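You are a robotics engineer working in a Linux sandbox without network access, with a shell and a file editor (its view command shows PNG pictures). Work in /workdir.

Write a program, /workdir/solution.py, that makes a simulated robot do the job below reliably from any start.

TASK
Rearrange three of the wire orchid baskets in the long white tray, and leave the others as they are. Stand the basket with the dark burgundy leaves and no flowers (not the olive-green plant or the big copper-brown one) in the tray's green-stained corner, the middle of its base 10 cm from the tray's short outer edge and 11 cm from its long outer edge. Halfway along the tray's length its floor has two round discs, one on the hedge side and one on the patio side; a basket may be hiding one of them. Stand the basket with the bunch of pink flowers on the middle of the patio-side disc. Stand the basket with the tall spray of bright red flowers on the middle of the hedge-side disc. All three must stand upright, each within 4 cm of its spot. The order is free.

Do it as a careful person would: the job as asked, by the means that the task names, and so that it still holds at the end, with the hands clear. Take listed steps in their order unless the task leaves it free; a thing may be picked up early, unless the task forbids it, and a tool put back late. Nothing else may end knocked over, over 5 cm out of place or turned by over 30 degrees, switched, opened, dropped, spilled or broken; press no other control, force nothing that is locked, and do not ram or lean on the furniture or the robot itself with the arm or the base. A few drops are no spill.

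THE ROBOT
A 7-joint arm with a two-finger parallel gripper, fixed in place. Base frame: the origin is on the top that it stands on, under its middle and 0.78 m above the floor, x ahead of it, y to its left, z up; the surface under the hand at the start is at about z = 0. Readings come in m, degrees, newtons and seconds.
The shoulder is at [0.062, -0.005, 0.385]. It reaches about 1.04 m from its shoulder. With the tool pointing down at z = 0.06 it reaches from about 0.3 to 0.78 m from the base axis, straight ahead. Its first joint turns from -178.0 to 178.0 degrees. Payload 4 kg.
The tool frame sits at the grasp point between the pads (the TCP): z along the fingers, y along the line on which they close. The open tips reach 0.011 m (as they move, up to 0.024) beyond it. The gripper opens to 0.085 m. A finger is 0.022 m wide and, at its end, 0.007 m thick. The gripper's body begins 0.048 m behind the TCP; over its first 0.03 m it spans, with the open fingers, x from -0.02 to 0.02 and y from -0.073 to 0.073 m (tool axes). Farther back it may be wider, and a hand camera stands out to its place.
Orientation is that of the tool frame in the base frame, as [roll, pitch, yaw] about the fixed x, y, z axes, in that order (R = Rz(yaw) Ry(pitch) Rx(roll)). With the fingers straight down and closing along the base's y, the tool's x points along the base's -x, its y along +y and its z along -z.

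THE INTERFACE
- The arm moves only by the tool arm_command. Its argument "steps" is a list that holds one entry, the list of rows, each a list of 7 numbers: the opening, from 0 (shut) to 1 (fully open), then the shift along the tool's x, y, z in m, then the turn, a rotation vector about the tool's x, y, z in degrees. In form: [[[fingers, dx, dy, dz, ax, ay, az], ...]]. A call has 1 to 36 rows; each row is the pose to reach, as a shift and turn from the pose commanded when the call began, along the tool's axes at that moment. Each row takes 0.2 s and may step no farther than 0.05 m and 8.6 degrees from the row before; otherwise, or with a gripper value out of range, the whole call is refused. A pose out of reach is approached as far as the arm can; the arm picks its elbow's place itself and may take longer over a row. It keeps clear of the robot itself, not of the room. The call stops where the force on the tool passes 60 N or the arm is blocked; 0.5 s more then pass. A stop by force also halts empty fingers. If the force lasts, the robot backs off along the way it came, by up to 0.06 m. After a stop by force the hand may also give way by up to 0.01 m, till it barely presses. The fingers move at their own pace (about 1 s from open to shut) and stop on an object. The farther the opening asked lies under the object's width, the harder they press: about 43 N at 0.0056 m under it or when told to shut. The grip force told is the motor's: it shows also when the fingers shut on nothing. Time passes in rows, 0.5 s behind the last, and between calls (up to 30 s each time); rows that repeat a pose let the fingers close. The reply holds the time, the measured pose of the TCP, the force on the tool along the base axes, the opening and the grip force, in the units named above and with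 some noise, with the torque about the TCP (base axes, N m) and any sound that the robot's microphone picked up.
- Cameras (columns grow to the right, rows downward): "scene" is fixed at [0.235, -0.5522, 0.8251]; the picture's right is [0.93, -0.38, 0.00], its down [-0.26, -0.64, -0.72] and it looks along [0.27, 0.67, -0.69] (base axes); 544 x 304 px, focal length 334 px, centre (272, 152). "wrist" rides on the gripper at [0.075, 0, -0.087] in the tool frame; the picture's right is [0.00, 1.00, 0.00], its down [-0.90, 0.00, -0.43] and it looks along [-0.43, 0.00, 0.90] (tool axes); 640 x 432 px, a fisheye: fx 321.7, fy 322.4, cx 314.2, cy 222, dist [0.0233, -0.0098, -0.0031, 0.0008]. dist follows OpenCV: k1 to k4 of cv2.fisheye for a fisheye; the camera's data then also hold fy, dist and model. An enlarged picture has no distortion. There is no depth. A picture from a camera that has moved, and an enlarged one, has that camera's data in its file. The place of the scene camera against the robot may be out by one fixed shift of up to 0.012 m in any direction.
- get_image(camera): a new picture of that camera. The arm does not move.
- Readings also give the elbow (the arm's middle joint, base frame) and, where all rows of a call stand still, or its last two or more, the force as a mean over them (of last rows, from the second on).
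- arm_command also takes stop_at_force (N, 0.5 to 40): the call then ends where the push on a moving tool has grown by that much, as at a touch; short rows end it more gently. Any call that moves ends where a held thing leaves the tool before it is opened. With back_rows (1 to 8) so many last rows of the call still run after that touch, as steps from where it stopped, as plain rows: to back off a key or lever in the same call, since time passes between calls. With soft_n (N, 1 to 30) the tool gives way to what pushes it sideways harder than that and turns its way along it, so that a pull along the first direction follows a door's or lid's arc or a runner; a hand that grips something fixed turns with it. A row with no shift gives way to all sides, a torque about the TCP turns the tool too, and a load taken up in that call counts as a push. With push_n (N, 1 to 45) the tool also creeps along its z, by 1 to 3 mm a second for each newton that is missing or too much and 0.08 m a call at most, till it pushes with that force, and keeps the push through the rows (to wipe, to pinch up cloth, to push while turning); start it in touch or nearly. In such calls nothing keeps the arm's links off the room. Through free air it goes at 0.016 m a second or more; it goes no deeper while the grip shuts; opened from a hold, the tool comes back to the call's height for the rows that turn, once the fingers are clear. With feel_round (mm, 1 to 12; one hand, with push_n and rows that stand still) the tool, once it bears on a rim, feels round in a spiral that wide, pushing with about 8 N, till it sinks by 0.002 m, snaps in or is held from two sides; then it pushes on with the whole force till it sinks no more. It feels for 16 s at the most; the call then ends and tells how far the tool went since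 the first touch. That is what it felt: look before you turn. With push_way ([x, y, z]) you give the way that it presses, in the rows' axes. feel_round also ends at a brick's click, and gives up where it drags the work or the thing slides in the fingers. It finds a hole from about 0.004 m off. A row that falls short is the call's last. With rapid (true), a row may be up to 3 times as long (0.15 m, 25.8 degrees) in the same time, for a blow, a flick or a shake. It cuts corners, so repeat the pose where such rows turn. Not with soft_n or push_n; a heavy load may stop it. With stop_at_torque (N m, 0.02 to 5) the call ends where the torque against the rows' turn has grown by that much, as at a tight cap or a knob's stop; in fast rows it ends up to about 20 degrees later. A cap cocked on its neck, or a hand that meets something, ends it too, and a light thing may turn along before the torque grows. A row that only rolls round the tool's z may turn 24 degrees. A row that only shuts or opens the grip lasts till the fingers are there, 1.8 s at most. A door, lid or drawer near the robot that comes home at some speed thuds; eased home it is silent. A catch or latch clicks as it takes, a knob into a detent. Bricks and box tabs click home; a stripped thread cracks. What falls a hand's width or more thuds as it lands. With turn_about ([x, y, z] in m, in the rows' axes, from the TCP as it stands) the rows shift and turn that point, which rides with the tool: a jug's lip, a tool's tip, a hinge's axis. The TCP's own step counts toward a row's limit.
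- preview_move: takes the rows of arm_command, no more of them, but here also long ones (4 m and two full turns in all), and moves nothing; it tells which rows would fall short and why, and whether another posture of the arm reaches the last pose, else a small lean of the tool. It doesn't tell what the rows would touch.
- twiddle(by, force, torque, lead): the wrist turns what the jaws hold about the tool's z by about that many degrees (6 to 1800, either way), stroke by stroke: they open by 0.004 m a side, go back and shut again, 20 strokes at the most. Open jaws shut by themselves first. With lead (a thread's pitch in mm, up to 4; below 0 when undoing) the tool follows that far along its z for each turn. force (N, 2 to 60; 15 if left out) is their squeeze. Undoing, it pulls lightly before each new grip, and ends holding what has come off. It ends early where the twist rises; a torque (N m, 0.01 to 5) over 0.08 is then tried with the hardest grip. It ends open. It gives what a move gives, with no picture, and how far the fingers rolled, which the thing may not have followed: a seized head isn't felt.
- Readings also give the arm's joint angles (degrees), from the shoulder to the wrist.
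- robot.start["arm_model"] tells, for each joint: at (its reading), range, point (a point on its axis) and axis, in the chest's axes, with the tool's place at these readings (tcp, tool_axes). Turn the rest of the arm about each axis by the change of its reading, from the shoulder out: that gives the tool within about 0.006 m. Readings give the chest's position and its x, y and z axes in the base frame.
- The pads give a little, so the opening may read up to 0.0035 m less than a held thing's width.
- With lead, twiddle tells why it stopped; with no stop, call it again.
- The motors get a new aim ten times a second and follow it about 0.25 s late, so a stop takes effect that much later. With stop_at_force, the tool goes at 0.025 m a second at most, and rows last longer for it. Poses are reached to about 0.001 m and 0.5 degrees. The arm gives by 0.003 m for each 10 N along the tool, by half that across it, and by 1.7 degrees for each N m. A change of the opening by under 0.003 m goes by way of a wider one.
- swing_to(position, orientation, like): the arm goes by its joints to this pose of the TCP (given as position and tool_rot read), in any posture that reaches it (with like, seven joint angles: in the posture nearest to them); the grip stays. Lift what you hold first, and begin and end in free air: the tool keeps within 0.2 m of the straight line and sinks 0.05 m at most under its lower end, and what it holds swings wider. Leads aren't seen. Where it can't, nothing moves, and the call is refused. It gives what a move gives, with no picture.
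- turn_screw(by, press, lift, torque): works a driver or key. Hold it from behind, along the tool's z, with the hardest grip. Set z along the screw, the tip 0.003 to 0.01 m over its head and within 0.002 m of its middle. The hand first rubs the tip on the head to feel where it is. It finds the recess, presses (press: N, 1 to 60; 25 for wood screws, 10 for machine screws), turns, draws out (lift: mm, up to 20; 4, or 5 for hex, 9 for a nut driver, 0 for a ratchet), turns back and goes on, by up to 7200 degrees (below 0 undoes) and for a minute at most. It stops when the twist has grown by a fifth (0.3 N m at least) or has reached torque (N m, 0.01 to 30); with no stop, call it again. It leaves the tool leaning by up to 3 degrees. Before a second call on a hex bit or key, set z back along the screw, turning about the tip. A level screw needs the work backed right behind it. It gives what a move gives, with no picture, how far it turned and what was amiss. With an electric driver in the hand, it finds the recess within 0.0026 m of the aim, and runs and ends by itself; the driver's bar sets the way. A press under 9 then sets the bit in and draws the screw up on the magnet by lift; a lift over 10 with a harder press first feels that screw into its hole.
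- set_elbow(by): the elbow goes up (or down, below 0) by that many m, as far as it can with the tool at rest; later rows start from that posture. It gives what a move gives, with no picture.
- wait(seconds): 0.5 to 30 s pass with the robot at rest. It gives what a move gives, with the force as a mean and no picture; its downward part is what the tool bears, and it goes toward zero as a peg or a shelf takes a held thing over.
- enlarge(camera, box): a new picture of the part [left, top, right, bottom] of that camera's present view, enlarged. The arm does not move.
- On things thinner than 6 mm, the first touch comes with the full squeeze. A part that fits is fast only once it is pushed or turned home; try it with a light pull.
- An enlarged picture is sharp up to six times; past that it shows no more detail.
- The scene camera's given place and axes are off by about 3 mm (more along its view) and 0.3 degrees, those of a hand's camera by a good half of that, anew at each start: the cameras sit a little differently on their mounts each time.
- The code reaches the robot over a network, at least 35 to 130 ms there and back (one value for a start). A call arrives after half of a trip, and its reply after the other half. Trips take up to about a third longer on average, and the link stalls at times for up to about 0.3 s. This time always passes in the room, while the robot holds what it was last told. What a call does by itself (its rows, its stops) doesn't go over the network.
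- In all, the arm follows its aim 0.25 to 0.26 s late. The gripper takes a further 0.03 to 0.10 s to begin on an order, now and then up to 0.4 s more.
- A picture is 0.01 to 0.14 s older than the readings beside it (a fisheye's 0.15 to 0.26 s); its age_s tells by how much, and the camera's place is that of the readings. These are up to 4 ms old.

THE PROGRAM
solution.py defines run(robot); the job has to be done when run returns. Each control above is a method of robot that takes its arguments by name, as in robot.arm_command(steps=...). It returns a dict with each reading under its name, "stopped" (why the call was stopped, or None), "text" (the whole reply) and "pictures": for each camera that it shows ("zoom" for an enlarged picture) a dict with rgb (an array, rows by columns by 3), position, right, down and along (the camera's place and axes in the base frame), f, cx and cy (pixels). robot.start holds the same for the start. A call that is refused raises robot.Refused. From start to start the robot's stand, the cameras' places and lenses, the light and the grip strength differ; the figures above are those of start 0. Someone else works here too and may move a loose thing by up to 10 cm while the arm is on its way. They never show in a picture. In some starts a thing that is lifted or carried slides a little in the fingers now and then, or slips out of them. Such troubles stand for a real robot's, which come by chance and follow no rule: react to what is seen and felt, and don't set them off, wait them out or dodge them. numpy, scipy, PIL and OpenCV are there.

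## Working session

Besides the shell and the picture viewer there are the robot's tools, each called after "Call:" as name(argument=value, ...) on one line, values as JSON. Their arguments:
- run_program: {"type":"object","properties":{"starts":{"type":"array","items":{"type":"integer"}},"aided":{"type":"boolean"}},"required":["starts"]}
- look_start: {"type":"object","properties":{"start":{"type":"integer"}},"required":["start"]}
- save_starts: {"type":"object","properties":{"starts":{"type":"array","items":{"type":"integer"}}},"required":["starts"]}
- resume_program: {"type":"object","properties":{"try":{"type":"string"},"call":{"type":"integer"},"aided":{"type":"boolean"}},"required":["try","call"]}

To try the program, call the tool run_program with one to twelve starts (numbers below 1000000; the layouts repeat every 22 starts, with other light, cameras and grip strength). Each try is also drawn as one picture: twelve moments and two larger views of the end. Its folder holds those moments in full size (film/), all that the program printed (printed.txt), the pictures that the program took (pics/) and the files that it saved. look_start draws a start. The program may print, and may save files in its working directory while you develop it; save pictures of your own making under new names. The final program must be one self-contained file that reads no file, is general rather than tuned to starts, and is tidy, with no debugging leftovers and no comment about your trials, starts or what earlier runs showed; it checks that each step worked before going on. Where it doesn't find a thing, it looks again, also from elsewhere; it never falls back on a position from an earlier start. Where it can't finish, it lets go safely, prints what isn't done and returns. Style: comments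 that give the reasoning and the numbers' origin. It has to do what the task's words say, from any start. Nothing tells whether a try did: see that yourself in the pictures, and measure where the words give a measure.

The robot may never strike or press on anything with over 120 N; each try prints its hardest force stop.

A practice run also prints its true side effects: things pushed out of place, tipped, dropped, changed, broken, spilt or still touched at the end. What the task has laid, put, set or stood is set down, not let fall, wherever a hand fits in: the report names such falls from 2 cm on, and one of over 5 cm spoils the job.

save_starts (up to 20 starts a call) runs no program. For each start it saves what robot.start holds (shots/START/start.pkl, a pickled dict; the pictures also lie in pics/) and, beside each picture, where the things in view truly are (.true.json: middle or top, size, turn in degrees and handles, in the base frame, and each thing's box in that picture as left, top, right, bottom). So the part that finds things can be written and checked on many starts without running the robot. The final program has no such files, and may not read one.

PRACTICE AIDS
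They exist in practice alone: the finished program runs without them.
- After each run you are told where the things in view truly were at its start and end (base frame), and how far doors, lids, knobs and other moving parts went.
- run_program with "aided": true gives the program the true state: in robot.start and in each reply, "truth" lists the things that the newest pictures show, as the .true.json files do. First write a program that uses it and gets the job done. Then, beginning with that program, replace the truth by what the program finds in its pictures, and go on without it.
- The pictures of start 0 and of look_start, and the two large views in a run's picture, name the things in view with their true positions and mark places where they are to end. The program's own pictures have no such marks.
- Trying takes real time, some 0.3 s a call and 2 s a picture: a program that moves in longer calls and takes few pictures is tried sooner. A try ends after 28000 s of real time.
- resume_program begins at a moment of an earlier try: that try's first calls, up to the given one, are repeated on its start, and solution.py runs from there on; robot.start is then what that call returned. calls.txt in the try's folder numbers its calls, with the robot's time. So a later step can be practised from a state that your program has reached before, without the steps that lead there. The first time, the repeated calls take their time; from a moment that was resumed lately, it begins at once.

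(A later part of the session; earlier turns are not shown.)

```bash
cd /workdir && sed -n 420,967p solution.py
```

```text
def find_baskets(views, tray):
    """Every basket in the tray: a dark clump of stones with a hanger over it."""
    us, vs = np.arange(-0.45, 0.45, 0.004), np.arange(-0.16, 0.16, 0.004)
    points = tray.point(grid(us, vs), 0.045)              # the height of the stones

    def smooth(values):
        return cv2.GaussianBlur(values.reshape(len(us), len(vs)).astype(np.float32), (0, 0), 5).ravel()

    # The tray keeps 45 % of its blue in the shade; stones and leaves have less than 30 %.
    darkness = []
    for view in views:
        dark, seen = view.at(view.rgb[..., 2] < 0.3, points)
        darkness.append(np.where(smooth(seen) > 0.8, smooth(dark & seen), np.nan))
    darkness = np.nan_to_num(np.fmin.reduce(darkness))
    baskets = []
    for index in peaks(points, darkness, 0.08, 9):
        body = points[index]
        showing = [view for view in views if view.sees(np.array([body, body + 0.19 * UP])).all()]
        if darkness[index] > 0.3 and len(showing) > 1:
            basket = fit_basket(showing, body)
            # A basket scores about 0.5; what clutter scores by chance falls with the number of views.
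            if basket.score > 0.17 + 0.35 / np.sqrt(len(showing)):
                baskets.append(basket)
    kept = []
    for basket in sorted(baskets, key=lambda b: -b.score):
        if all(apart(basket.foot, other.foot) > 0.08 for other in kept):
            kept.append(basket)
    return kept


def find_flowers(views, tray):
    """Points in space that are pink, or red and high up, from (nearly) every side."""
    tests = {"pink": ((0.03, 0.2), lambda r, g, b: (r > 1.3 * g) & (b > 1.12 * g) & (r > 0.3)),
             "red": ((0.17, 0.33), lambda r, g, b: (r > 2 * g) & (r > 1.8 * b) & (r > 0.12))}
    plan = tray.point(grid(np.arange(-0.55, 0.55, 0.006), np.arange(-0.26, 0.26, 0.006)), 0)
    flowers = {}
    for name, (heights, test) in tests.items():
        points = np.concatenate([plan + z * UP for z in np.arange(*heights, 0.006)])
        hits = misses = 0
        for view in views:
            mask = cv2.dilate(test(*np.moveaxis(view.rgb, 2, 0)).astype(np.uint8), np.ones((5, 5))) > 0
            hit, seen = view.at(mask, points)
            hits, misses = hits + (hit & seen), misses + (~hit & seen)
        points = points[(hits >= 2) & (misses <= hits // 4)]
        # A bunch is at most 0.16 across; stray points are where unrelated rays happen to cross.
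        flowers[name] = points[apart(points, np.median(points, 0)) < 0.1] if len(points) else points
    return flowers


def name_baskets(views, baskets, flowers):
    """Give each basket the name that suits it best, no name twice.

    The red spray leans as near to its neighbour as to its own basket, so the olive
    and the copper plant are named as well: that rules them out for the rest.
    """
    names, suits = ("burgundy", "olive", "copper", "pink", "red"), []
    for basket in baskets:
        colours = np.concatenate([view.colours(basket.points(PLANT) + 0.006 * UP) for view in views]) + 1e-3
        r, g, b = colours[(colours[:, 2] < 0.3) & (colours.max(1) > 0.08)].T
        redder, yellower = np.log(r / g), np.log(g / b)
        # Each plant's own hue makes up about half of what shows in its basket.
        hues = [(redder > 0.15) & (yellower < 0.4 * redder),
                (yellower > 0.3) & (redder < 0.5 * yellower),
                (redder > 0.2) & (yellower > 0.6 * redder) & (redder > 0.7 * yellower)]
        # Flowers hang within about 0.1 of their basket.
        gaps = [apart(np.median(flowers[name], 0), basket.foot) if len(flowers[name]) else 1 for name in names[3:]]
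        suits.append([hue.sum() / max(len(hue), 1) / 0.5 for hue in hues] + [np.clip(2 - gap / 0.1, 0, 1) for gap in gaps])
    suits = np.array(suits).reshape(-1, len(names))
    pairs = zip(*linear_sum_assignment(suits, maximize=True))
    return {names[j]: baskets[i] for i, j in pairs if suits[i, j] > 0.25}


class Scene:
    """What a set of pictures shows of the tray and what is in it."""

    def __init__(self, views, rough):
        self.views = views
        self.tray = Tray(views, rough)
        self.baskets = find_baskets(views, self.tray)
        self.flowers = find_flowers(views, self.tray)
        self.named = name_baskets(views, self.baskets, self.flowers)

    def own_flowers(self, name):
        return self.flowers.get(name, np.zeros((0, 3)))

    def obstacles(self, name):
        """All that this basket, and the hand with it, must keep off."""
        parts = [basket.points(SOLID) for basket in self.baskets if basket is not self.named[name]]
        parts += [points for owner, points in self.flowers.items() if owner != name]
        return cKDTree(np.concatenate(parts))


# ---------------------------------------------------------------- planning

def room(tree, points):
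    """The gap between points and obstacles; more than 0.03 is as good as 0.03."""
    return min(tree.query(points, distance_upper_bound=0.03)[0].min(initial=1), 0.03)


def hand_points(width, opening):
    """The gripper in the tool frame: fingers over their closing stroke, body, camera."""
    def box(x, y, z, step):
        return grid(*[np.linspace(a, b, int((b - a) / step) + 2) for a, b in (x, y, z)])

    half = np.concatenate([box((-0.011, 0.011), (width / 2, opening / 2 + 0.008), (-0.02, 0.018), 0.007),
                           box((-0.015, 0.015), (width / 2, opening / 2 + 0.022), (-0.048, -0.02), 0.01),
                           box((-0.02, 0.02), (0, 0.073), (-0.078, -0.048), 0.015),
                           box((-0.04, 0.04), (0, 0.05), (-0.2, -0.09), 0.02),
                           box((0.04, 0.095), (0, 0.025), (-0.12, -0.08), 0.02)])
    return np.concatenate([half, half * [1, -1, 1]])


def way_in(position, axes):
    """The hand's poses on its way to a bow: high over it, back along the fingers, there."""
    before = position - RUN_IN * axes[:, 2]
    return [(np.r_[before[:2], TRAVEL_Z], axes), (before, axes), (position, axes)]


class Grasp:
    """A pinch on the tips of two loops of the bow, one of eight around it.

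    Heading along a diagonal, the pads meet opposite tips and the basket hangs
    plumb. Heading along a side, they meet the two near tips: that keeps the
    fingers off flowers beside the bow, but the basket may swing a few degrees.
    """
    DEPTH = 0.009       # the tips start this high on the pads, which leaves 0.02 for a slide

    def __init__(self, basket, eighth, tilt):
        self.heading, self.tilt, self.opposite = basket.yaw + 45 * eighth, tilt, eighth % 2 == 1
        reach = basket.shape[8] * (1 if self.opposite else np.sqrt(0.5))
        self.width = 2 * reach + 0.002                    # the wire is 0.002 thick
        self.opening = min(self.width + 0.022, FULL_OPENING)
        self.pinch = LOOP_RISE * UP - (0 if self.opposite else reach) * level(45 * eighth)
        self.axes = basket.turn.as_matrix() @ tool_axes(45 * eighth, tilt)
        t = np.radians(tilt)
        on_pad = [min(self.DEPTH * np.sin(t), 0.005), 0, -self.DEPTH * np.cos(t)]
        self.position = basket.knot + basket.turn.apply(self.pinch) - self.axes @ on_pad


class Plan:
    """A grasp, the hand's pose at the spot, and the foot's way there."""

    def __init__(self, scene, name, basket, grasp, spot):
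        self.grasp, self.spot = grasp, spot
        # Between the disc and the end wall, the foot fits only square to the tray.
        turn = wrapped(scene.tray.pose[2] - basket.yaw, 90) if spot[2] < DISC_Z - 1e-3 else 0
        self.axes = tool_axes(grasp.heading + turn, grasp.tilt)
        self.start = basket.foot
        self.hand_over_foot = self.axes @ grasp.axes.T @ (grasp.position - basket.foot)
        self.position = spot + self.hand_over_foot
        self.hand = grasp.position + hand_points(grasp.width, grasp.opening) @ grasp.axes.T
        self.load = np.concatenate([basket.points(SOLID[::5]), scene.own_flowers(name)[::5], self.hand[::3]])
        self.poses = way_in(grasp.position, grasp.axes) + way_in(self.position, self.axes)[::-1]
        self.way = None

    def room_for_hand(self, obstacles):
        return min(room(obstacles, self.hand - back * self.grasp.axes[:, 2]) for back in (0, 0.03, 0.06))

    def find_way(self, tray, obstacles):
        """Go straight, or round one corner if that gives more room; tell whether the way is free."""
        swing = Rotation.from_matrix(self.axes @ self.grasp.axes.T).as_rotvec()

        def rated(*corners):
            way = np.concatenate([np.linspace(a, b, int(apart(a, b) / 0.01) + 2)[1:]
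                                  for a, b in zip((self.start, *corners), (*corners, self.spot))])
            way[:, 2] = CARRY_Z
            turns = (Rotation.from_rotvec(swing * (k + 1) / len(way)) for k in range(len(way)))
            gaps = np.array([room(obstacles, foot + turn.apply(self.load - self.start)) for foot, turn in zip(way, turns)])
            # A centimetre less room than 0.02, at any one place, is worth a detour of 0.2.
            return len(way) + 2e5 * (np.maximum(0.02 - gaps, 0) ** 2).sum(), gaps.min(), way

        best = rated()
        if best[1] < 0.012:
            corners = tray.point(grid(np.arange(-0.4, 0.41, 0.04), np.arange(-0.12, 0.121, 0.04)), 0)
            detour = apart(corners, self.start) + apart(corners, self.spot) - apart(self.start, self.spot)
            best = min([best] + [rated(corner) for corner in corners[detour < 0.15]], key=lambda r: r[0])
        self.way = best[2]
        # The obstacles' points are 0.009 apart, so a gap under 0.006 may be an overlap;
        # but a basket that already stands that near a neighbour may move away from it.
        return best[1] >= min(0.006, room(obstacles, self.load))


def plans_for(scene, name, basket, spot, may_brush):
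    """The workable plans for moving a basket, best first; may_brush is for its own flowers."""
    obstacles, flowers, found = scene.obstacles(name), cKDTree(scene.own_flowers(name)), []
    for eighth in range(8):
        # The least tilt that reaches; the hand points away from the robot, more or less.
        plans = (Plan(scene, name, basket, Grasp(basket, eighth, tilt), spot) for tilt in range(10, 61, 5))
        plan = next((plan for plan in plans if all(reachable(*pose) for pose in plan.poses)), None)
        askew = abs(wrapped(basket.yaw + 45 * eighth - bearing(basket.knot)))
        if plan and askew < 80:
            to_others, to_flowers = plan.room_for_hand(obstacles), plan.room_for_hand(flowers)
            cost = 200 * max(0, 0.015 - min(to_others, to_flowers)) + (0 if plan.grasp.opposite else 1) + askew / 90
            if to_others > 0.004 and (to_flowers > 0.004 or may_brush):
                found.append((cost, plan))
    return (plan for _, plan in sorted(found, key=lambda f: f[0]) if plan.find_way(scene.tray, obstacles))


# ---------------------------------------------------------------- the arm

class Arm:
    def __init__(self, robot):
        self.robot, self.reading = robot, robot.start
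        self.fingers = 1.0
        self.grasp = None                # while the fingers are shut on a bow

    @property
    def position(self):
        return np.array(self.reading["position"], float)

    @property
    def axes(self):
        return Rotation.from_euler("xyz", self.reading["tool_rot"], degrees=True).as_matrix()

    @property
    def pose(self):
        return self.position, self.axes

    @property
    def load(self):
        return -self.reading["ft_force"][2]

    def _row(self, position, axes):
        """A pose as the shift and turn from the present one."""
        turn = Rotation.from_matrix(self.axes.T @ axes).as_rotvec(degrees=True)
        return np.r_[self.axes.T @ (position - self.position), turn]

    def _send(self, rows, **options):
        self.reading = self.robot.arm_command(steps=[[[self.fingers, *map(float, row)] for row in rows]], **options)

    def go(self, position, axes=None, step=0.035, **options):
        """Move in a straight line; tell whether the hand got there."""
        row = self._row(position, self.axes if axes is None else axes)
        count = int(max(np.linalg.norm(row[:3]) / step, np.linalg.norm(row[3:]) / 8)) + 1
        self._send([row * k / count for k in range(1, min(count, 36) + 1)], **options)
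        if self.reading["stopped"]:
            return False
        if count > 36:
            return self.go(position, axes, step, **options)
        return np.linalg.norm(self.position - position) < 0.006

    def must_go(self, position, axes=None, **options):
        if not self.go(position, axes, **options):
            raise Trouble(f"the hand did not get where it was sent ({self.reading['stopped'] or 'out of reach'})")

    def can_go(self, poses):
        rows = [[self.fingers, *map(float, self._row(*pose))] for pose in poses]
        return not self.robot.preview_move(steps=[rows]).get("would fall short")

    def rise(self, z):
        if self.position[2] < z - 0.005:
            self.go(np.r_[self.position[:2], z])

    def swing(self, position, axes):
        """Go to a pose high above the tray by the joints, which also puts the elbow up."""
        self.rise(TRAVEL_Z + 0.07)                        # a swing may sink by 0.05
        turn = Rotation.from_matrix(axes).as_euler("xyz", degrees=True)
        self.reading = self.robot.swing_to(position=position.tolist(), orientation=turn.tolist(), like=ELBOW_UP)

    def set_fingers(self, opening):
        self.fingers = float(opening / FULL_OPENING)
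        self._send([np.zeros(6)])

    def pinch(self, grasp):
        """Close to 0.012 under the bow's width, twice what the full squeeze takes.

        The tips advance as they close: told to shut, they would press on a bow that slipped out.
        """
        self.grasp = grasp
        self.set_fingers(grasp.width - 0.012)
        if abs(self.reading["width"] - grasp.width) > 0.006:
            raise Trouble("the fingers did not shut on the bow's tips")

    def rest(self, seconds):
        self.reading = self.robot.wait(seconds=seconds)

    def bears(self):
        """Whether the hand bears a basket, judged at rest; the force's noise is about 0.6."""
        self.rest(1.0)
        return self.load > WEIGHT / 2

    def lower(self):
        """Go down until something else bears the basket; tell whether it does."""
        lowest = FLOOR_Z + KNOT_HEIGHT - 0.02             # for the hand, with any grasp
        for _ in range(3):
            self.go(np.r_[self.position[:2], lowest], step=0.003, stop_at_force=0.7 * WEIGHT)
            # After the touch the hand barely presses, and it gives by 0.0003 to the newton.
            self.go(self.position - 0.0004 * WEIGHT * UP)
            if not self.bears():
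                return True
        return False

    def let_go(self):
        """Set down whatever hangs in the fingers, open them and back out."""
        if self.grasp:
            if self.bears():
                self.lower()
            self.set_fingers(self.grasp.opening)
            self.grasp = None
        if self.position[2] < TRAVEL_Z - 0.1:
            self.go(self.position - RUN_IN * self.axes[:, 2], step=0.02)
        self.rise(TRAVEL_Z)
        if self.fingers < 1:
            self.set_fingers(FULL_OPENING)

    def picture(self, target, half):
        """An enlargement around a point: unlike the plain picture it is exposed for that part."""
        x, y, z = CAMERA_AXES @ (self.axes.T @ (target - self.position) - CAMERA_IN_TOOL)
        # The fisheye's 322 pixels to the radian are close enough for aiming.
        pixel = [314, 222] + 322 * np.arctan2(np.hypot(x, y), z) * np.array([x, y]) / (np.hypot(x, y) + 1e-9)
        column, row = np.clip(pixel, half, [640 - half, 432 - half]).astype(int).tolist()
        reply = self.robot.enlarge(camera="wrist", box=[column - half, row - half, column + half, row + half])
        return View(reply["pictures"]["zoom"], self.reading["width"])

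    def picture_from(self, camera, target, half):
        """Bring the camera to a place, with the target above the fingers in its picture."""
        heading = bearing(camera)
        best = 15 + np.degrees(np.arctan2((target - camera) @ level(heading), camera[2] - target[2]))
        for tilt in sorted(range(0, 70, 5), key=lambda t: abs(t - best)):
            axes = tool_axes(heading, tilt)
            if reachable(camera - axes @ CAMERA_IN_TOOL, axes):
                break
        self.go(camera - axes @ CAMERA_IN_TOOL, axes)     # a picture from nearby does as well
        return self.picture(target, half)


class Hold:
    """A basket in the pinch. The bow's wires show a slide; the plant's image shows a swing."""

    def __init__(self, arm, basket, view):
        self.arm, self.pose, self.width = arm, arm.pose, arm.reading["width"]
        self.grasped, self.pinch = basket, arm.grasp.pinch
        colours, seen = view.at(np.log(view.rgb + 0.1), basket.points(PLANT))
        # The bow hides part of the plant, and hardly moves in a swing: leave out 3 degrees around it.
        plant, bow = (np.column_stack(view.pixels(basket.points(own))) for own in (PLANT, TOP_WIRES[:, 0]))
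        seen &= cKDTree(bow).query(plant)[0] > view.f * np.radians(3)
        self.plant, self.colours = PLANT[seen], colours[seen]
        self.basket, self.slide = basket, 0.0

    def _likeness(self, view, image, shapes):
        """Correlation of the plant as it looked at the grasp with the picture, for each shape."""
        colours, seen = view.at(image, shaped(shapes, self.plant))
        seen = seen[..., None]
        count = np.maximum(seen.sum(1, keepdims=True), 1)
        now, then = ((c - (c * seen).sum(1, keepdims=True) / count) * seen for c in (colours, self.colours))
        return (now * then).sum((1, 2)) / np.sqrt((now * now).sum((1, 2)) * (then * then).sum((1, 2)) + 1e-6)

    def watch(self):
        """Take a picture and find how the basket hangs now."""
        rigid = self.grasped.carried(self.pose, self.arm.pose)
        view = self.arm.picture(rigid.knot - 0.06 * UP, 160)
        image = np.log(view.rgb + 0.1)
        across = self.arm.axes[:, 1]
        ways = np.array([across, np.cross(UP, across), UP])
        pinch = rigid.knot + rigid.turn.apply(self.pinch)

        def slipped(slips):
            """Shapes for slips: down, across the pads, and turns about the three ways."""
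            turn = Rotation.from_rotvec(slips[:, 2:] @ ways, degrees=True)
            knot = pinch + turn.apply(rigid.knot - pinch) - np.abs(slips[:, :1]) * UP + slips[:, 1:2] * across
            return np.c_[knot, (turn * rigid.turn).as_euler("zxy", degrees=True), np.tile(rigid.shape[6:], (len(slips), 1))]

        def score(slips, blur=0.0012):
            shapes = slipped(slips)
            return (basket_match([view], TOP_WIRES, blur)(shapes) + self._likeness(view, image, shapes)) / 2

        slips = grid(np.arange(0, 0.021, 0.005), [0], np.arange(-12, 13, 1.5), np.arange(-9, 10, 1.5), [0])
        slip, fit = climb(score, slips[np.argmax(score(slips, 0.002))], [0.003, 0.001, 1, 1, 1])
        if fit < 0.4:                                     # a held basket fits with 0.6 to 0.8
            raise Trouble("the basket does not hang in the hand as it should")
        self.basket, self.slide = Basket(slipped(slip[None])[0], fit), abs(slip[0])

    def feel(self):
        """Without the bow between them the fingers close in by 0.012."""
        if abs(self.arm.reading["width"] - self.width) > 0.005:
            raise Trouble("the basket slipped out of the pinch")

    def bring(self, foot, axes):
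        """Bring the foot over a point, with the hand turned to these axes; then feel and look."""
        arm = self.arm
        arm.rest(0.5)                                     # the last reading is older than the last picture
        self.feel()
        turned = self.basket.carried(arm.pose, (arm.position, axes))
        arrived = arm.go(arm.position + np.r_[(foot - turned.foot)[:2], CARRY_Z - turned.lowest], axes, step=0.012)
        self.feel()
        if not arrived or abs(arm.load - WEIGHT) > 3:     # five times the force's noise
            raise Trouble("the basket does not hang freely")
        self.watch()


# ---------------------------------------------------------------- the job

class Job:
    def __init__(self, robot):
        self.arm = Arm(robot)
        self.rough = None                # the tray's pose as last seen
        self.landmarks = None
        self.mishaps = 0
        self.stuck = 0                   # looks in a row that showed no way to go on
        self.bends = {}                  # of each hanger, as seen while its basket stood flat
        self.left = list(ORDER)

    @property
    def aside(self):
        """After each mishap the camera looks from other places: to the left, then to the right."""
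        return (0, 1, -1)[self.mishaps % 3]

    def overview(self):
        """One wide picture from high up; turn to either side until the tray is in it."""
        for heading in (0, 35, -35):
            axes = tool_axes(heading, 35)
            self.arm.swing(np.array([0.5, 0.05 * self.aside, 0.55]), axes)
            view = self.arm.picture(self.arm.position + 0.4 * axes[:, 2] - 0.12 * axes[:, 0], 216)
            if self.rough is None:
                self.rough = search_tray(view)
            if self.rough is not None:
                return view
        raise Trouble("the tray is not to be seen")

    def survey(self):
        """Pictures from along the tray, so that each basket shows in several."""
        views = [self.overview()]
        targets = laid(self.rough[None], grid(np.linspace(-0.4, 0.4, 5), [0], [0.1]))[0].astype(float)
        for target in sorted(targets, key=np.linalg.norm):
            distance = np.clip(apart(target, [0, 0]) - 0.1, 0.33, 0.75)
            camera = distance * level(bearing(target)) + 0.05 * self.aside * level(bearing(target) + 90) + 0.62 * UP
            views.append(self.arm.picture_from(camera, target, 180))
        scene = Scene(views, self.rough)
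        if scene.tray.score < 0.4:
            self.rough = None
            raise Trouble("the tray is not where it seemed to be")
        self.rough = scene.tray.pose
        self.landmarks = self.landmarks or scene.tray.landmarks(views, [b.foot for b in scene.baskets])
        if not self.landmarks:
            raise Trouble("the green corner or the hedge side is not clear")
        return scene

    def inspect(self, scene, name):
        """Three close pictures from around a basket: its shape to about 3 mm."""
        foot = scene.named[name].foot
        out = level(bearing(foot))
        side = np.cross(UP, out)
        middle = np.r_[foot[:2], 0.49] + 0.03 * self.aside * side
        middle -= out * np.clip(apart(foot, [0, 0]) - 0.45, -0.05, 0.14)      # nor too near the robot
        views = [self.arm.picture_from(middle + ahead * out + left * side, foot + 0.15 * UP, 135)
                 for ahead, left in ((0.04, 0.09), (-0.08, 0), (0.04, -0.09))]
        basket = fit_basket(views, foot)
        if basket.score < 0.38 or apart(basket.foot, foot) > 0.03:
            raise Trouble(f"the {name} basket is no longer where it was seen")
        if scene.tray.steady(basket.foot):
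            self.bends.setdefault(name, basket.bend)
        return basket.leaning(self.bends.get(name, basket.bend)), views

    def confirm(self, basket, half):
        """Make sure by a new picture that the basket stands where it stood."""
        view = self.arm.picture(basket.knot - 0.04 * UP, half)
        whole, top = (basket_match([view], wires, 0.0012) for wires in (ALL_WIRES, TOP_WIRES))
        shape, score = climb(lambda s: (whole(s) + top(s)) / 2, basket.shape, [0.002, 0.002, 0, 2, 0, 0, 0, 0, 0])
        if score < 0.35 or apart(shape, basket.knot) > 0.007:
            raise Trouble("the basket has been shifted")
        return Basket(shape, score), view

    def pick_up(self, basket, grasp):
        """Come in along the fingers, looking on the way, and pinch the bow."""
        arm = self.arm
        above, before, there = way_in(grasp.position, grasp.axes)
        arm.must_go(*above)
        arm.set_fingers(grasp.opening)
        arm.must_go(*before)
        self.confirm(basket, 120)
        arm.must_go(*there, step=0.01, stop_at_force=3)
        basket, view = self.confirm(basket, 160)
        arm.pinch(grasp)
        return Hold(arm, basket, view)

    def carry(self, hold, plan, tray):
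        """Lift the basket, take it along its way and set it down.

        A stretch is six of the way's points, 0.06: a bow dragged that far after a slip
        leans its basket by 15 degrees, and from there it rocks back onto its foot.
        """
        grasped = self.arm.axes
        swing = Rotation.from_matrix(plan.axes @ grasped.T).as_rotvec()
        hold.bring(hold.basket.foot, grasped)
        done, last = 0, len(plan.way)
        while done < last:
            # A basket that has slid halfway down the pads is set down at the next flat place.
            if hold.slide > 0.01 and last == len(plan.way):
                if tray.steady(hold.basket.foot) and last - done > 3:
                    break
                last = next((k + 1 for k in range(done, last - 4) if tray.steady(plan.way[k])), last)
            done = min(done + 6, last)
            hold.bring(plan.way[done - 1], Rotation.from_rotvec(swing * done / len(plan.way)).as_matrix() @ grasped)
        if done == len(plan.way) and apart(hold.basket.foot, plan.spot) > 0.003:
            hold.bring(plan.spot, plan.axes)
        if not self.arm.lower():
            raise Trouble("nothing takes the basket's weight")

    def move(self, scene, name, spot):
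        """Take a basket to its spot; False if there is no clear way to do so now."""
        if any(apart(other.foot, spot) < 0.105 for other in scene.baskets if other is not scene.named[name]):
            return False                                  # a basket is 0.104 across
        basket, views = self.inspect(scene, name)
        scene.flowers = find_flowers(scene.views + views, scene.tray)
        for plan in plans_for(scene, name, basket, spot, may_brush=self.stuck >= 2):
            if self.arm.can_go(plan.poses):
                self.carry(self.pick_up(basket, plan.grasp), plan, scene.tray)
                return True
        return False

    def check(self, scene, spots):
        """Measure the three from close by, and note those that are off their spot or lean."""
        close = {name: self.inspect(scene, name)[0] for name in ORDER}
        gaps = {name: apart(close[name].foot, spots[name]) for name in ORDER}
        self.left = [name for name in ORDER if gaps[name] > GOOD_ENOUGH or close[name].lean > 0]
        if not self.left:
            print("All three stand upright; from their spots:",
                  ", ".join(f"{name} {1000 * gap:.0f} mm" for name, gap in gaps.items()))

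    def round(self):
        """Look, and move one basket that is not on its spot; True once all three stand right."""
        scene = self.survey()
        spots = scene.tray.spots(*self.landmarks)
        self.left = [name for name in ORDER               # the survey is good to about 0.005
                     if name not in scene.named or apart(scene.named[name].foot, spots[name]) > GOOD_ENOUGH + 0.005]
        if not self.left:
            self.check(scene, spots)
        if not self.left:
            return True
        if not any(self.move(scene, name, spots[name]) for name in self.left if name in scene.named):
            self.stuck += 1
            raise Trouble("no basket that is still to be moved is both in sight and free to go")
        self.stuck = 0
        return False


def run(robot):
    job = Job(robot)
    for _ in range(ROUNDS):
        try:
            if job.round():
                return
        except (Trouble, robot.Refused) as trouble:
            job.mishaps += 1
            print(f"Looking again: {trouble}.")
        job.arm.let_go()
    print("Not done, or not confirmed:", ", ".join(f"the {name} basket" for name in job.left or ORDER))
```

```bash
cd /workdir && for s in 101 202 505 606; do echo "== $s"; cat runs/020_start$s/printed.txt; ls runs/020_start$s; done; sed -n 1,400p runs/020_start101/calls.txt | cut -c1-140 | head -120
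```

```text
== 101
Looking again: the basket slipped out of the pinch.
Looking again: no basket that is still to be moved is both in sight and free to go.
All three stand upright; from their spots: burgundy 2 mm, pink 3 mm, red 7 mm
calls.txt
film
film.png
pics
printed.txt
solution.py
== 202
All three stand upright; from their spots: burgundy 3 mm, pink 0 mm, red 6 mm
calls.txt
film
film.png
pics
printed.txt
solution.py
== 505
All three stand upright; from their spots: burgundy 5 mm, pink 4 mm, red 1 mm
calls.txt
film
film.png
pics
printed.txt
solution.py
== 606
Looking again: the basket slipped out of the pinch.
All three stand upright; from their spots: burgundy 4 mm, pink 4 mm, red 4 mm
calls.txt
film
film.png
pics
printed.txt
solution.py
1 1.6 s arm_command
2 9.9 s swing_to
3 9.9 s enlarge
4 17.2 s arm_command
5 17.3 s enlarge
6 19.2 s arm_command
7 19.2 s enlarge
8 21.3 s arm_command
9 21.4 s enlarge
10 23.3 s arm_command
11 23.4 s enlarge
12 25.5 s arm_command
13 25.5 s enlarge
14 35.4 s arm_command
15 35.4 s enlarge
16 37.2 s arm_command
17 37.3 s enlarge
18 39.4 s arm_command
19 39.4 s enlarge
20 41.4 s preview_move
21 43.7 s arm_command
22 44.5 s arm_command
23 45.6 s arm_command
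24 45.6 s enlarge
25 50.0 s arm_command
26 50.1 s enlarge
27 51.8 s arm_command
28 52.8 s wait
29 53.8 s arm_command
30 53.9 s enlarge
31 56.4 s wait
32 58.7 s arm_command
33 58.8 s enlarge
34 61.3 s wait
35 62.9 s arm_command
36 62.9 s enlarge
37 65.4 s wait
38 67.0 s arm_command
39 67.1 s enlarge
40 69.4 s wait
41 71.0 s arm_command
42 71.0 s enlarge
43 73.3 s wait
44 74.8 s arm_command
45 74.9 s enlarge
46 77.2 s wait
47 79.2 s arm_command
48 79.2 s enlarge
49 81.6 s wait
50 83.0 s arm_command
51 83.0 s enlarge
52 87.0 s arm_command
53 87.8 s arm_command
54 89.3 s wait
55 90.9 s wait
56 92.5 s arm_command
57 94.1 s arm_command
58 95.0 s arm_command
59 96.2 s arm_command
60 99.1 s swing_to
61 99.2 s enlarge
62 101.8 s arm_command
63 101.9 s enlarge
64 104.4 s arm_command
65 104.5 s enlarge
66 106.2 s arm_command
67 106.3 s enlarge
68 108.2 s arm_command
69 108.3 s enlarge
70 109.9 s arm_command
71 109.9 s enlarge
72 118.5 s arm_command
73 118.6 s enlarge
74 120.5 s arm_command
75 120.6 s enlarge
76 122.8 s arm_command
77 122.9 s enlarge
78 124.3 s preview_move
79 126.5 s arm_command
80 128.0 s arm_command
81 129.2 s arm_command
82 129.2 s enlarge
83 133.8 s arm_command
84 133.9 s enlarge
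85 136.1 s arm_command
86 137.1 s wait
87 138.3 s arm_command
88 138.4 s enlarge
89 140.8 s wait
90 142.6 s arm_command
91 142.6 s enlarge
92 145.0 s wait
93 146.6 s arm_command
94 146.7 s enlarge
95 149.1 s wait
96 150.9 s arm_command
97 150.9 s enlarge
98 153.4 s wait
99 154.6 s arm_command
100 154.6 s enlarge
101 157.8 s arm_command
102 158.6 s arm_command
103 160.2 s wait
104 161.7 s wait
105 162.9 s arm_command
106 164.5 s arm_command
107 165.4 s arm_command
108 166.2 s arm_command
109 167.4 s arm_command
110 169.3 s swing_to
111 169.3 s enlarge
112 172.1 s arm_command
113 172.1 s enlarge
114 174.6 s arm_command
115 174.7 s enlarge
116 176.6 s arm_command
117 176.7 s enlarge
118 178.8 s arm_command
119 178.8 s enlarge
120 180.9 s arm_command
```

Call:
run_program(starts=[707,808,909,1010,1111,1212])

```text
start 707: the program ran to its end; ended at 270 s after 186 calls; force stops 0; side effects: none; picture: runs/021_start707/film.png
truly, at the start (base frame, m): burgundy orchid basket middle [0.668, 0.163, 0.143], turned -102.0 degrees; green tray corner top [0.385, -0.11, 0.005], turned -135.0 degrees; red velvet basket middle [0.896, 0.111, 0.134], turned -127.0 degrees; middle back tray disc top [0.783, 0.045, 0.014], turned -135.0 degrees; rose skirt basket middle [0.806, 0.314, 0.134], turned -132.0 degrees; middle front tray disc top [0.668, 0.163, 0.014], turned -135.0 degrees; dalmatian label middle [0.673, 0.193, 0.163], turned to -0.1 degrees (shut -35.0, open 50.0); burgundy orchid middle [0.65, 0.182, 0.103], turned -102.0 degrees; long orchid leaf middle [0.332, -0.321, 0.253], turned to -0.0 degrees (shut -60.0, open 70.0); long orchid leaf middle [0.317, -0.323, 0.219], turned to -0.0 degrees (shut -60.0, open 70.0); long orchid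 leaf middle [0.253, -0.308, 0.269], turned to -0.0 degrees (shut -60.0, open 70.0); long orchid leaf middle [0.285, -0.327, 0.223], turned to 0.0 degrees (shut -60.0, open 70.0); plant tray middle [0.736, 0.121, 0.028], turned -135.0 degrees
truly, at the end (base frame, m): burgundy orchid basket middle [0.381, -0.104, 0.134], turned -137.0 degrees; green tray corner top [0.385, -0.11, 0.005], turned -135.0 degrees; red velvet basket middle [0.785, 0.044, 0.143], turned -126.0 degrees; rose skirt basket middle [0.669, 0.164, 0.143], turned -132.0 degrees; middle front tray disc top [0.668, 0.163, 0.014], turned -135.0 degrees; red velvet label middle [0.792, 0.013, 0.158], turned to -2.5 degrees (shut -35.0, open 50.0); rose skirt label middle [0.663, 0.141, 0.159], turned to -0.9 degrees (shut -35.0, open 50.0); dalmatian label middle [0.401, -0.085, 0.153], turned to -2.3 degrees (shut -35.0, open 50.0); red velvet orchid middle [0.785, 0.056, 0.158], turned -126.0 degrees; rose skirt orchid middle [0.658, 0.187, 0.085], turned -132.0 degrees; plant tray middle [0.736, 0.121, 0.028], turned -135.0 degrees; golden fan label middle [0.903, 0.251, 0.15], turned to -0.0 degrees (shut -35.0, open 50.0); burgundy orchid middle [0.377, -0.08, 0.094], turned -136.0 degrees; long orchid leaf middle [0.332, -0.321, 0.253], turned to -0.0 degrees (shut -60.0, open 70.0)
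truly, parts that move: dalmatian label turns from -35 (shut) to 50 (open) degrees: -0.1 at the start, -2.3 to -0.1 on the way, -2.3 at the end; long orchid leaf turns from -60 (shut) to 70 (open) degrees: -0 at the start, -0 to -0 on the way, -0 at the end; long orchid leaf turns from -60 (shut) to 70 (open) degrees: -0 at the start, -0 to -0 on the way, -0 at the end; long orchid leaf turns from -60 (shut) to 70 (open) degrees: -0 at the start, -0 to -0 on the way, -0 at the end; long orchid leaf turns from -60 (shut) to 70 (open) degrees: 0 at the start, 0 to 0 on the way, 0 at the end; long orchid leaf turns from -60 (shut) to 70 (open) degrees: -0 at the start, -0 to -0 on the way, -0 at the end; long orchid leaf turns from -60 (shut) to 70 (open) degrees: -0 at the start, -0 to -0 on the way, -0 at the end; long orchid leaf turns from -60 (shut) to 70 (open) degrees: 0 at the start, 0 to 0 on the way, 0 at the end
All three stand upright; from their spots: burgundy 2 mm, pink 3 mm, red 1 mm

start 808: the program ran to its end; ended at 277 s after 186 calls; force stops 0; side effects: none; picture: runs/021_start808/film.png
truly, at the start (base frame, m): burgundy orchid basket middle [0.633, 0.128, 0.143], turned -102.0 degrees; green tray corner top [0.35, -0.145, 0.005], turned -135.0 degrees; red velvet basket middle [0.86, 0.076, 0.134], turned -127.0 degrees; middle back tray disc top [0.748, 0.01, 0.014], turned -135.0 degrees; rose skirt basket middle [0.771, 0.279, 0.134], turned -132.0 degrees; middle front tray disc top [0.633, 0.128, 0.014], turned -135.0 degrees; dalmatian label middle [0.638, 0.158, 0.163], turned to -0.1 degrees (shut -35.0, open 50.0); rose skirt label middle [0.765, 0.255, 0.15], turned to -0.0 degrees (shut -35.0, open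 50.0); burgundy orchid middle [0.614, 0.146, 0.103], turned -102.0 degrees
truly, at the end (base frame, m): burgundy orchid basket middle [0.347, -0.142, 0.134], turned -135.0 degrees; green tray corner top [0.35, -0.145, 0.005], turned -135.0 degrees; red velvet basket middle [0.746, 0.009, 0.143], turned -124.0 degrees; rose skirt basket middle [0.631, 0.128, 0.143], turned -131.0 degrees; middle front tray disc top [0.633, 0.128, 0.014], turned -135.0 degrees; red velvet label middle [0.754, -0.023, 0.159], turned to -1.5 degrees (shut -35.0, open 50.0); rose skirt label middle [0.625, 0.105, 0.159], turned to -0.8 degrees (shut -35.0, open 50.0); dalmatian label middle [0.366, -0.122, 0.153], turned to -1.9 degrees (shut -35.0, open 50.0); red velvet orchid middle [0.746, 0.021, 0.158], turned -124.0 degrees; rose skirt orchid middle [0.62, 0.151, 0.085], turned -131.0 degrees; plant tray middle [0.701, 0.085, 0.028], turned -135.0 degrees; burgundy orchid middle [0.341, -0.117, 0.094], turned -135.0 degrees; golden fan label middle [0.868, 0.216, 0.15], turned to -0.0 degrees (shut -35.0, open 50.0); long orchid leaf middle [0.297, -0.356, 0.253], turned to -0.0 degrees (shut -60.0, open 70.0)
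truly, parts that move: dalmatian label turns from -35 (shut) to 50 (open) degrees: -0.1 at the start, -1.9 to -0.1 on the way, -1.9 at the end; rose skirt label turns from -35 (shut) to 50 (open) degrees: -0 at the start, -0.8 to -0 on the way, -0.8 at the end; long orchid leaf turns from -60 (shut) to 70 (open) degrees: -0 at the start, -0 to -0 on the way, -0 at the end; long orchid leaf turns from -60 (shut) to 70 (open) degrees: -0 at the start, -0 to -0 on the way, -0 at the end; long orchid leaf turns from -60 (shut) to 70 (open) degrees: -0 at the start, -0 to -0 on the way, -0 at the end; long orchid leaf turns from -60 (shut) to 70 (open) degrees: 0 at the start, 0 to 0 on the way, 0 at the end; long orchid leaf turns from -60 (shut) to 70 (open) degrees: 0 at the start, 0 to 0 on the way, 0 at the end; long orchid leaf turns from -60 (shut) to 70 (open) degrees: 0 at the start, 0 to 0 on the way, 0 at the end
All three stand upright; from their spots: burgundy 2 mm, pink 3 mm, red 2 mm

start 909: the program ran to its end; ended at 280 s after 186 calls; force stops 0; side effects: none; picture: runs/021_start909/film.png
truly, at the start (base frame, m): burgundy orchid basket middle [0.597, 0.093, 0.143], turned -102.0 degrees; green tray corner top [0.315, -0.18, 0.005], turned -135.0 degrees; red velvet basket middle [0.825, 0.041, 0.134], turned -127.0 degrees; rose skirt basket middle [0.735, 0.243, 0.134], turned -132.0 degrees; middle front tray disc top [0.597, 0.093, 0.014], turned -135.0 degrees; long orchid leaf middle [0.262, -0.391, 0.253], turned to -0.0 degrees (shut -60.0, open 70.0); long orchid leaf middle [0.246, -0.394, 0.219], turned to -0.0 degrees (shut -60.0, open 70.0); long orchid leaf middle [0.215, -0.397, 0.223], turned to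 0.0 degrees (shut -60.0, open 70.0); long orchid leaf middle [0.264, -0.492, 0.291], turned to 0.0 degrees (shut -60.0, open 70.0); long orchid leaf middle [0.227, -0.413, 0.187], turned to 0.0 degrees (shut -60.0, open 70.0); long orchid leaf middle [0.183, -0.379, 0.269], turned to -0.0 degrees (shut -60.0, open 70.0); long orchid leaf middle [0.197, -0.409, 0.22], turned to 0.0 degrees (shut -60.0, open 70.0); long orchid leaf middle [0.237, -0.488, 0.205], turned to 0.1 degrees (shut -60.0, open 70.0); long orchid leaf middle [0.226, -0.504, 0.276], turned to 0.1 degrees (shut -60.0, open 70.0); long orchid leaf middle [0.255, -0.512, 0.199], turned to 0.1 degrees (shut -60.0, open 70.0); long orchid leaf middle [0.238, -0.531, 0.249], turned to 0.1 degrees (shut -60.0, open 70.0)
truly, at the end (base frame, m): burgundy orchid basket middle [0.312, -0.177, 0.134], turned -135.0 degrees; green tray corner top [0.315, -0.18, 0.005], turned -135.0 degrees; red velvet basket middle [0.713, -0.028, 0.143], turned -126.0 degrees; middle back tray disc top [0.713, -0.025, 0.014], turned -135.0 degrees; rose skirt basket middle [0.596, 0.091, 0.143], turned -132.0 degrees; middle front tray disc top [0.597, 0.093, 0.014], turned -135.0 degrees; red velvet label middle [0.719, -0.061, 0.159], turned to -0.7 degrees (shut -35.0, open 50.0); rose skirt label middle [0.59, 0.069, 0.159], turned to -0.8 degrees (shut -35.0, open 50.0); red velvet orchid middle [0.714, -0.016, 0.158], turned -126.0 degrees; rose skirt orchid middle [0.586, 0.114, 0.085], turned -132.0 degrees; plant tray middle [0.666, 0.05, 0.028], turned -135.0 degrees; golden fan label middle [0.832, 0.181, 0.15], turned to -0.0 degrees (shut -35.0, open 50.0); burgundy orchid middle [0.306, -0.151, 0.094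], turned -135.0 degrees
truly, parts that move: long orchid leaf turns from -60 (shut) to 70 (open) degrees: -0 at the start, -0 to -0 on the way, -0 at the end; long orchid leaf turns from -60 (shut) to 70 (open) degrees: -0 at the start, -0 to -0 on the way, -0 at the end; long orchid leaf turns from -60 (shut) to 70 (open) degrees: 0 at the start, 0 to 0 on the way, 0 at the end; long orchid leaf turns from -60 (shut) to 70 (open) degrees: 0 at the start, 0 to 0 on the way, 0 at the end; long orchid leaf turns from -60 (shut) to 70 (open) degrees: 0 at the start, 0 to 0 on the way, 0 at the end; long orchid leaf turns from -60 (shut) to 70 (open) degrees: -0 at the start, -0 to -0 on the way, -0 at the end; long orchid leaf turns from -60 (shut) to 70 (open) degrees: 0 at the start, 0 to 0 on the way, 0 at the end; long orchid leaf turns from -60 (shut) to 70 (open) degrees: 0.1 at the start, 0.1 to 0.1 on the way, 0.1 at the end
All three stand upright; from their spots: burgundy 3 mm, pink 2 mm, red 2 mm

start 1010: the program ran to its end; ended at 277 s after 189 calls; force stops 0; side effects: none; picture: runs/021_start1010/film.png
truly, at the start (base frame, m): burgundy orchid basket middle [0.633, 0.128, 0.143], turned -102.0 degrees; green tray corner top [0.35, -0.145, 0.005], turned -135.0 degrees; red velvet basket middle [0.86, 0.076, 0.134], turned -127.0 degrees; middle back tray disc top [0.748, 0.01, 0.014], turned -135.0 degrees; rose skirt basket middle [0.771, 0.279, 0.134], turned -132.0 degrees; middle front tray disc top [0.633, 0.128, 0.014], turned -135.0 degrees; long orchid leaf middle [0.297, -0.356, 0.253], turned to -0.0 degrees (shut -60.0, open 70.0); long orchid leaf middle [0.281, -0.358, 0.219], turned to -0.0 degrees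 (shut -60.0, open 70.0); long orchid leaf middle [0.3, -0.457, 0.291], turned to 0.0 degrees (shut -60.0, open 70.0); long orchid leaf middle [0.25, -0.362, 0.223], turned to 0.0 degrees (shut -60.0, open 70.0); long orchid leaf middle [0.263, -0.378, 0.187], turned to 0.0 degrees (shut -60.0, open 70.0); long orchid leaf middle [0.218, -0.344, 0.269], turned to -0.0 degrees (shut -60.0, open 70.0); long orchid leaf middle [0.272, -0.453, 0.205], turned to 0.1 degrees (shut -60.0, open 70.0); long orchid leaf middle [0.29, -0.477, 0.199], turned to 0.1 degrees (shut -60.0, open 70.0); long orchid leaf middle [0.274, -0.496, 0.249], turned to 0.1 degrees (shut -60.0, open 70.0); lava crumb middle [0.407, -0.189, 0.008], turned 75.0 degrees
truly, at the end (base frame, m): burgundy orchid basket middle [0.349, -0.14, 0.134], turned -141.0 degrees; red velvet basket middle [0.749, 0.013, 0.143], turned -117.0 degrees; middle back tray disc top [0.748, 0.01, 0.014], turned -135.0 degrees; rose skirt basket middle [0.632, 0.128, 0.143], turned -128.0 degrees; middle front tray disc top [0.633, 0.128, 0.014], turned -135.0 degrees; red velvet label middle [0.76, -0.018, 0.159], turned to -1.0 degrees (shut -35.0, open 50.0); rose skirt label middle [0.628, 0.106, 0.158], turned to -1.1 degrees (shut -35.0, open 50.0); dalmatian label middle [0.371, -0.12, 0.154], turned to -0.6 degrees (shut -35.0, open 50.0); red velvet orchid middle [0.746, 0.026, 0.158], turned -116.0 degrees; rose skirt orchid middle [0.62, 0.151, 0.085], turned -128.0 degrees; plant tray middle [0.701, 0.085, 0.028], turned -135.0 degrees; burgundy orchid middle [0.345, -0.114, 0.094], turned -138.0 degrees; golden fan label middle [0.868, 0.216, 0.15], turned to -0.0 degrees (shut -35.0, open 50.0)
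truly, parts that move: long orchid leaf turns from -60 (shut) to 70 (open) degrees: -0 at the start, -0 to -0 on the way, -0 at the end; long orchid leaf turns from -60 (shut) to 70 (open) degrees: -0 at the start, -0 to -0 on the way, -0 at the end; long orchid leaf turns from -60 (shut) to 70 (open) degrees: 0 at the start, 0 to 0 on the way, 0 at the end; long orchid leaf turns from -60 (shut) to 70 (open) degrees: 0 at the start, 0 to 0 on the way, 0 at the end; long orchid leaf turns from -60 (shut) to 70 (open) degrees: 0 at the start, 0 to 0 on the way, 0 at the end; long orchid leaf turns from -60 (shut) to 70 (open) degrees: -0 at the start, -0 to -0 on the way, -0 at the end; long orchid leaf turns from -60 (shut) to 70 (open) degrees: 0.1 at the start, 0.1 to 0.1 on the way, 0.1 at the end; long orchid leaf turns from -60 (shut) to 70 (open) degrees: 0.1 at the start, 0.1 to 0.1 on the way, 0.1 at the end
All three stand upright; from their spots: burgundy 1 mm, pink 2 mm, red 5 mm

start 1111: the program ran to its end; ended at 278 s after 186 calls; force stops 0; side effects: none; picture: runs/021_start1111/film.png
truly, at the start (base frame, m): burgundy orchid basket middle [0.633, 0.128, 0.143], turned -102.0 degrees; green tray corner top [0.35, -0.145, 0.005], turned -135.0 degrees; red velvet basket middle [0.86, 0.076, 0.134], turned -127.0 degrees; middle back tray disc top [0.748, 0.01, 0.014], turned -135.0 degrees; rose skirt basket middle [0.771, 0.279, 0.134], turned -132.0 degrees; middle front tray disc top [0.633, 0.128, 0.014], turned -135.0 degrees; long orchid leaf middle [0.281, -0.358, 0.219], turned to -0.0 degrees (shut -60.0, open 70.0); long orchid leaf middle [0.3, -0.457, 0.291], turned to 0.0 degrees (shut -60.0, open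 70.0); long orchid leaf middle [0.263, -0.378, 0.187], turned to 0.0 degrees (shut -60.0, open 70.0); lava crumb middle [0.407, -0.189, 0.008], turned 75.0 degrees; dalmatian label middle [0.638, 0.158, 0.163], turned to -0.1 degrees (shut -35.0, open 50.0); clay pebble middle [0.235, -0.52, 0.108], turned 38.0 degrees
truly, at the end (base frame, m): burgundy orchid basket middle [0.344, -0.142, 0.134], turned -137.0 degrees; green tray corner top [0.35, -0.145, 0.005], turned -135.0 degrees; red velvet basket middle [0.745, 0.008, 0.143], turned -125.0 degrees; middle back tray disc top [0.748, 0.01, 0.014], turned -135.0 degrees; rose skirt basket middle [0.631, 0.128, 0.143], turned -132.0 degrees; red velvet label middle [0.751, -0.025, 0.159], turned to -1.0 degrees (shut -35.0, open 50.0); rose skirt label middle [0.625, 0.105, 0.158], turned to -1.0 degrees (shut -35.0, open 50.0); red velvet orchid middle [0.745, 0.02, 0.158], turned -125.0 degrees; rose skirt orchid middle [0.62, 0.151, 0.085], turned -132.0 degrees; plant tray middle [0.701, 0.085, 0.028], turned -135.0 degrees; golden fan label middle [0.868, 0.216, 0.15], turned to -0.0 degrees (shut -35.0, open 50.0); burgundy orchid middle [0.34, -0.117, 0.094], turned -136.0 degrees; long orchid leaf middle [0.297, -0.356, 0.253], turned to -0.0 degrees (shut -60.0, open 70.0)
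truly, parts that move: long orchid leaf turns from -60 (shut) to 70 (open) degrees: -0 at the start, -0 to -0 on the way, -0 at the end; long orchid leaf turns from -60 (shut) to 70 (open) degrees: 0 at the start, 0 to 0 on the way, 0 at the end; long orchid leaf turns from -60 (shut) to 70 (open) degrees: 0 at the start, 0 to 0 on the way, 0 at the end; dalmatian label turns from -35 (shut) to 50 (open) degrees: -0.1 at the start, -2.4 to -0.1 on the way, -2.4 at the end; long orchid leaf turns from -60 (shut) to 70 (open) degrees: 0 at the start, 0 to 0 on the way, 0 at the end; long orchid leaf turns from -60 (shut) to 70 (open) degrees: 0 at the start, 0 to 0 on the way, 0 at the end; long orchid leaf turns from -60 (shut) to 70 (open) degrees: -0 at the start, -0 to -0 on the way, -0 at the end; long orchid leaf turns from -60 (shut) to 70 (open) degrees: -0 at the start, -0 to -0 on the way, -0 at the end
All three stand upright; from their spots: burgundy 4 mm, pink 2 mm, red 3 mm

start 1212: the program ran to its end; ended at 387 s after 256 calls; force stops 0; side effects: none; picture: runs/021_start1212/film.png
truly, at the start (base frame, m): burgundy orchid basket middle [0.633, 0.128, 0.143], turned -102.0 degrees; green tray corner top [0.35, -0.145, 0.005], turned -135.0 degrees; red velvet basket middle [0.86, 0.076, 0.134], turned -127.0 degrees; middle back tray disc top [0.748, 0.01, 0.014], turned -135.0 degrees; rose skirt basket middle [0.771, 0.279, 0.134], turned -132.0 degrees; middle front tray disc top [0.633, 0.128, 0.014], turned -135.0 degrees; dalmatian label middle [0.638, 0.158, 0.163], turned to -0.1 degrees (shut -35.0, open 50.0); rose skirt label middle [0.765, 0.255, 0.15], turned to -0.0 degrees (shut -35.0, open 50.0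); burgundy orchid middle [0.614, 0.146, 0.103], turned -102.0 degrees
truly, at the end (base frame, m): burgundy orchid basket middle [0.346, -0.14, 0.134], turned -136.0 degrees; green tray corner top [0.35, -0.145, 0.005], turned -135.0 degrees; red velvet basket middle [0.752, 0.006, 0.143], turned -158.0 degrees; middle back tray disc top [0.748, 0.01, 0.014], turned -135.0 degrees; rose skirt basket middle [0.632, 0.128, 0.143], turned -132.0 degrees; middle front tray disc top [0.633, 0.128, 0.014], turned -135.0 degrees; red velvet label middle [0.75, -0.019, 0.157], turned to -10.3 degrees (shut -35.0, open 50.0); rose skirt label middle [0.627, 0.105, 0.158], turned to -1.2 degrees (shut -35.0, open 50.0); red velvet orchid middle [0.759, 0.016, 0.158], turned -157.0 degrees; rose skirt orchid middle [0.622, 0.151, 0.085], turned -132.0 degrees; plant tray middle [0.701, 0.085, 0.028], turned -135.0 degrees; long orchid leaf middle [0.297, -0.356, 0.253], turned to -0.0 degrees (shut -60.0, open 70.0); burgundy orchid middle [0.341, -0.115, 0.094], turned -135.0 degrees
truly, parts that move: dalmatian label turns from -35 (shut) to 50 (open) degrees: -0.1 at the start, -1.9 to -0.1 on the way, -1.9 at the end; rose skirt label turns from -35 (shut) to 50 (open) degrees: -0 at the start, -1.2 to -0 on the way, -1.2 at the end; long orchid leaf turns from -60 (shut) to 70 (open) degrees: -0 at the start, -0 to -0 on the way, -0 at the end; long orchid leaf turns from -60 (shut) to 70 (open) degrees: -0 at the start, -0 to -0 on the way, -0 at the end; long orchid leaf turns from -60 (shut) to 70 (open) degrees: -0 at the start, -0 to -0 on the way, -0 at the end; long orchid leaf turns from -60 (shut) to 70 (open) degrees: 0 at the start, 0 to 0 on the way, 0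 at the end; long orchid leaf turns from -60 (shut) to 70 (open) degrees: 0 at the start, 0 to 0 on the way, 0 at the end; long orchid leaf turns from -60 (shut) to 70 (open) degrees: 0 at the start, 0 to 0 on the way, 0 at the end
Looking again: the basket slipped out of the pinch.
Looking again: the basket slipped out of the pinch.
All three stand upright; from their spots: burgundy 2 mm, pink 2 mm, red 7 mm
```

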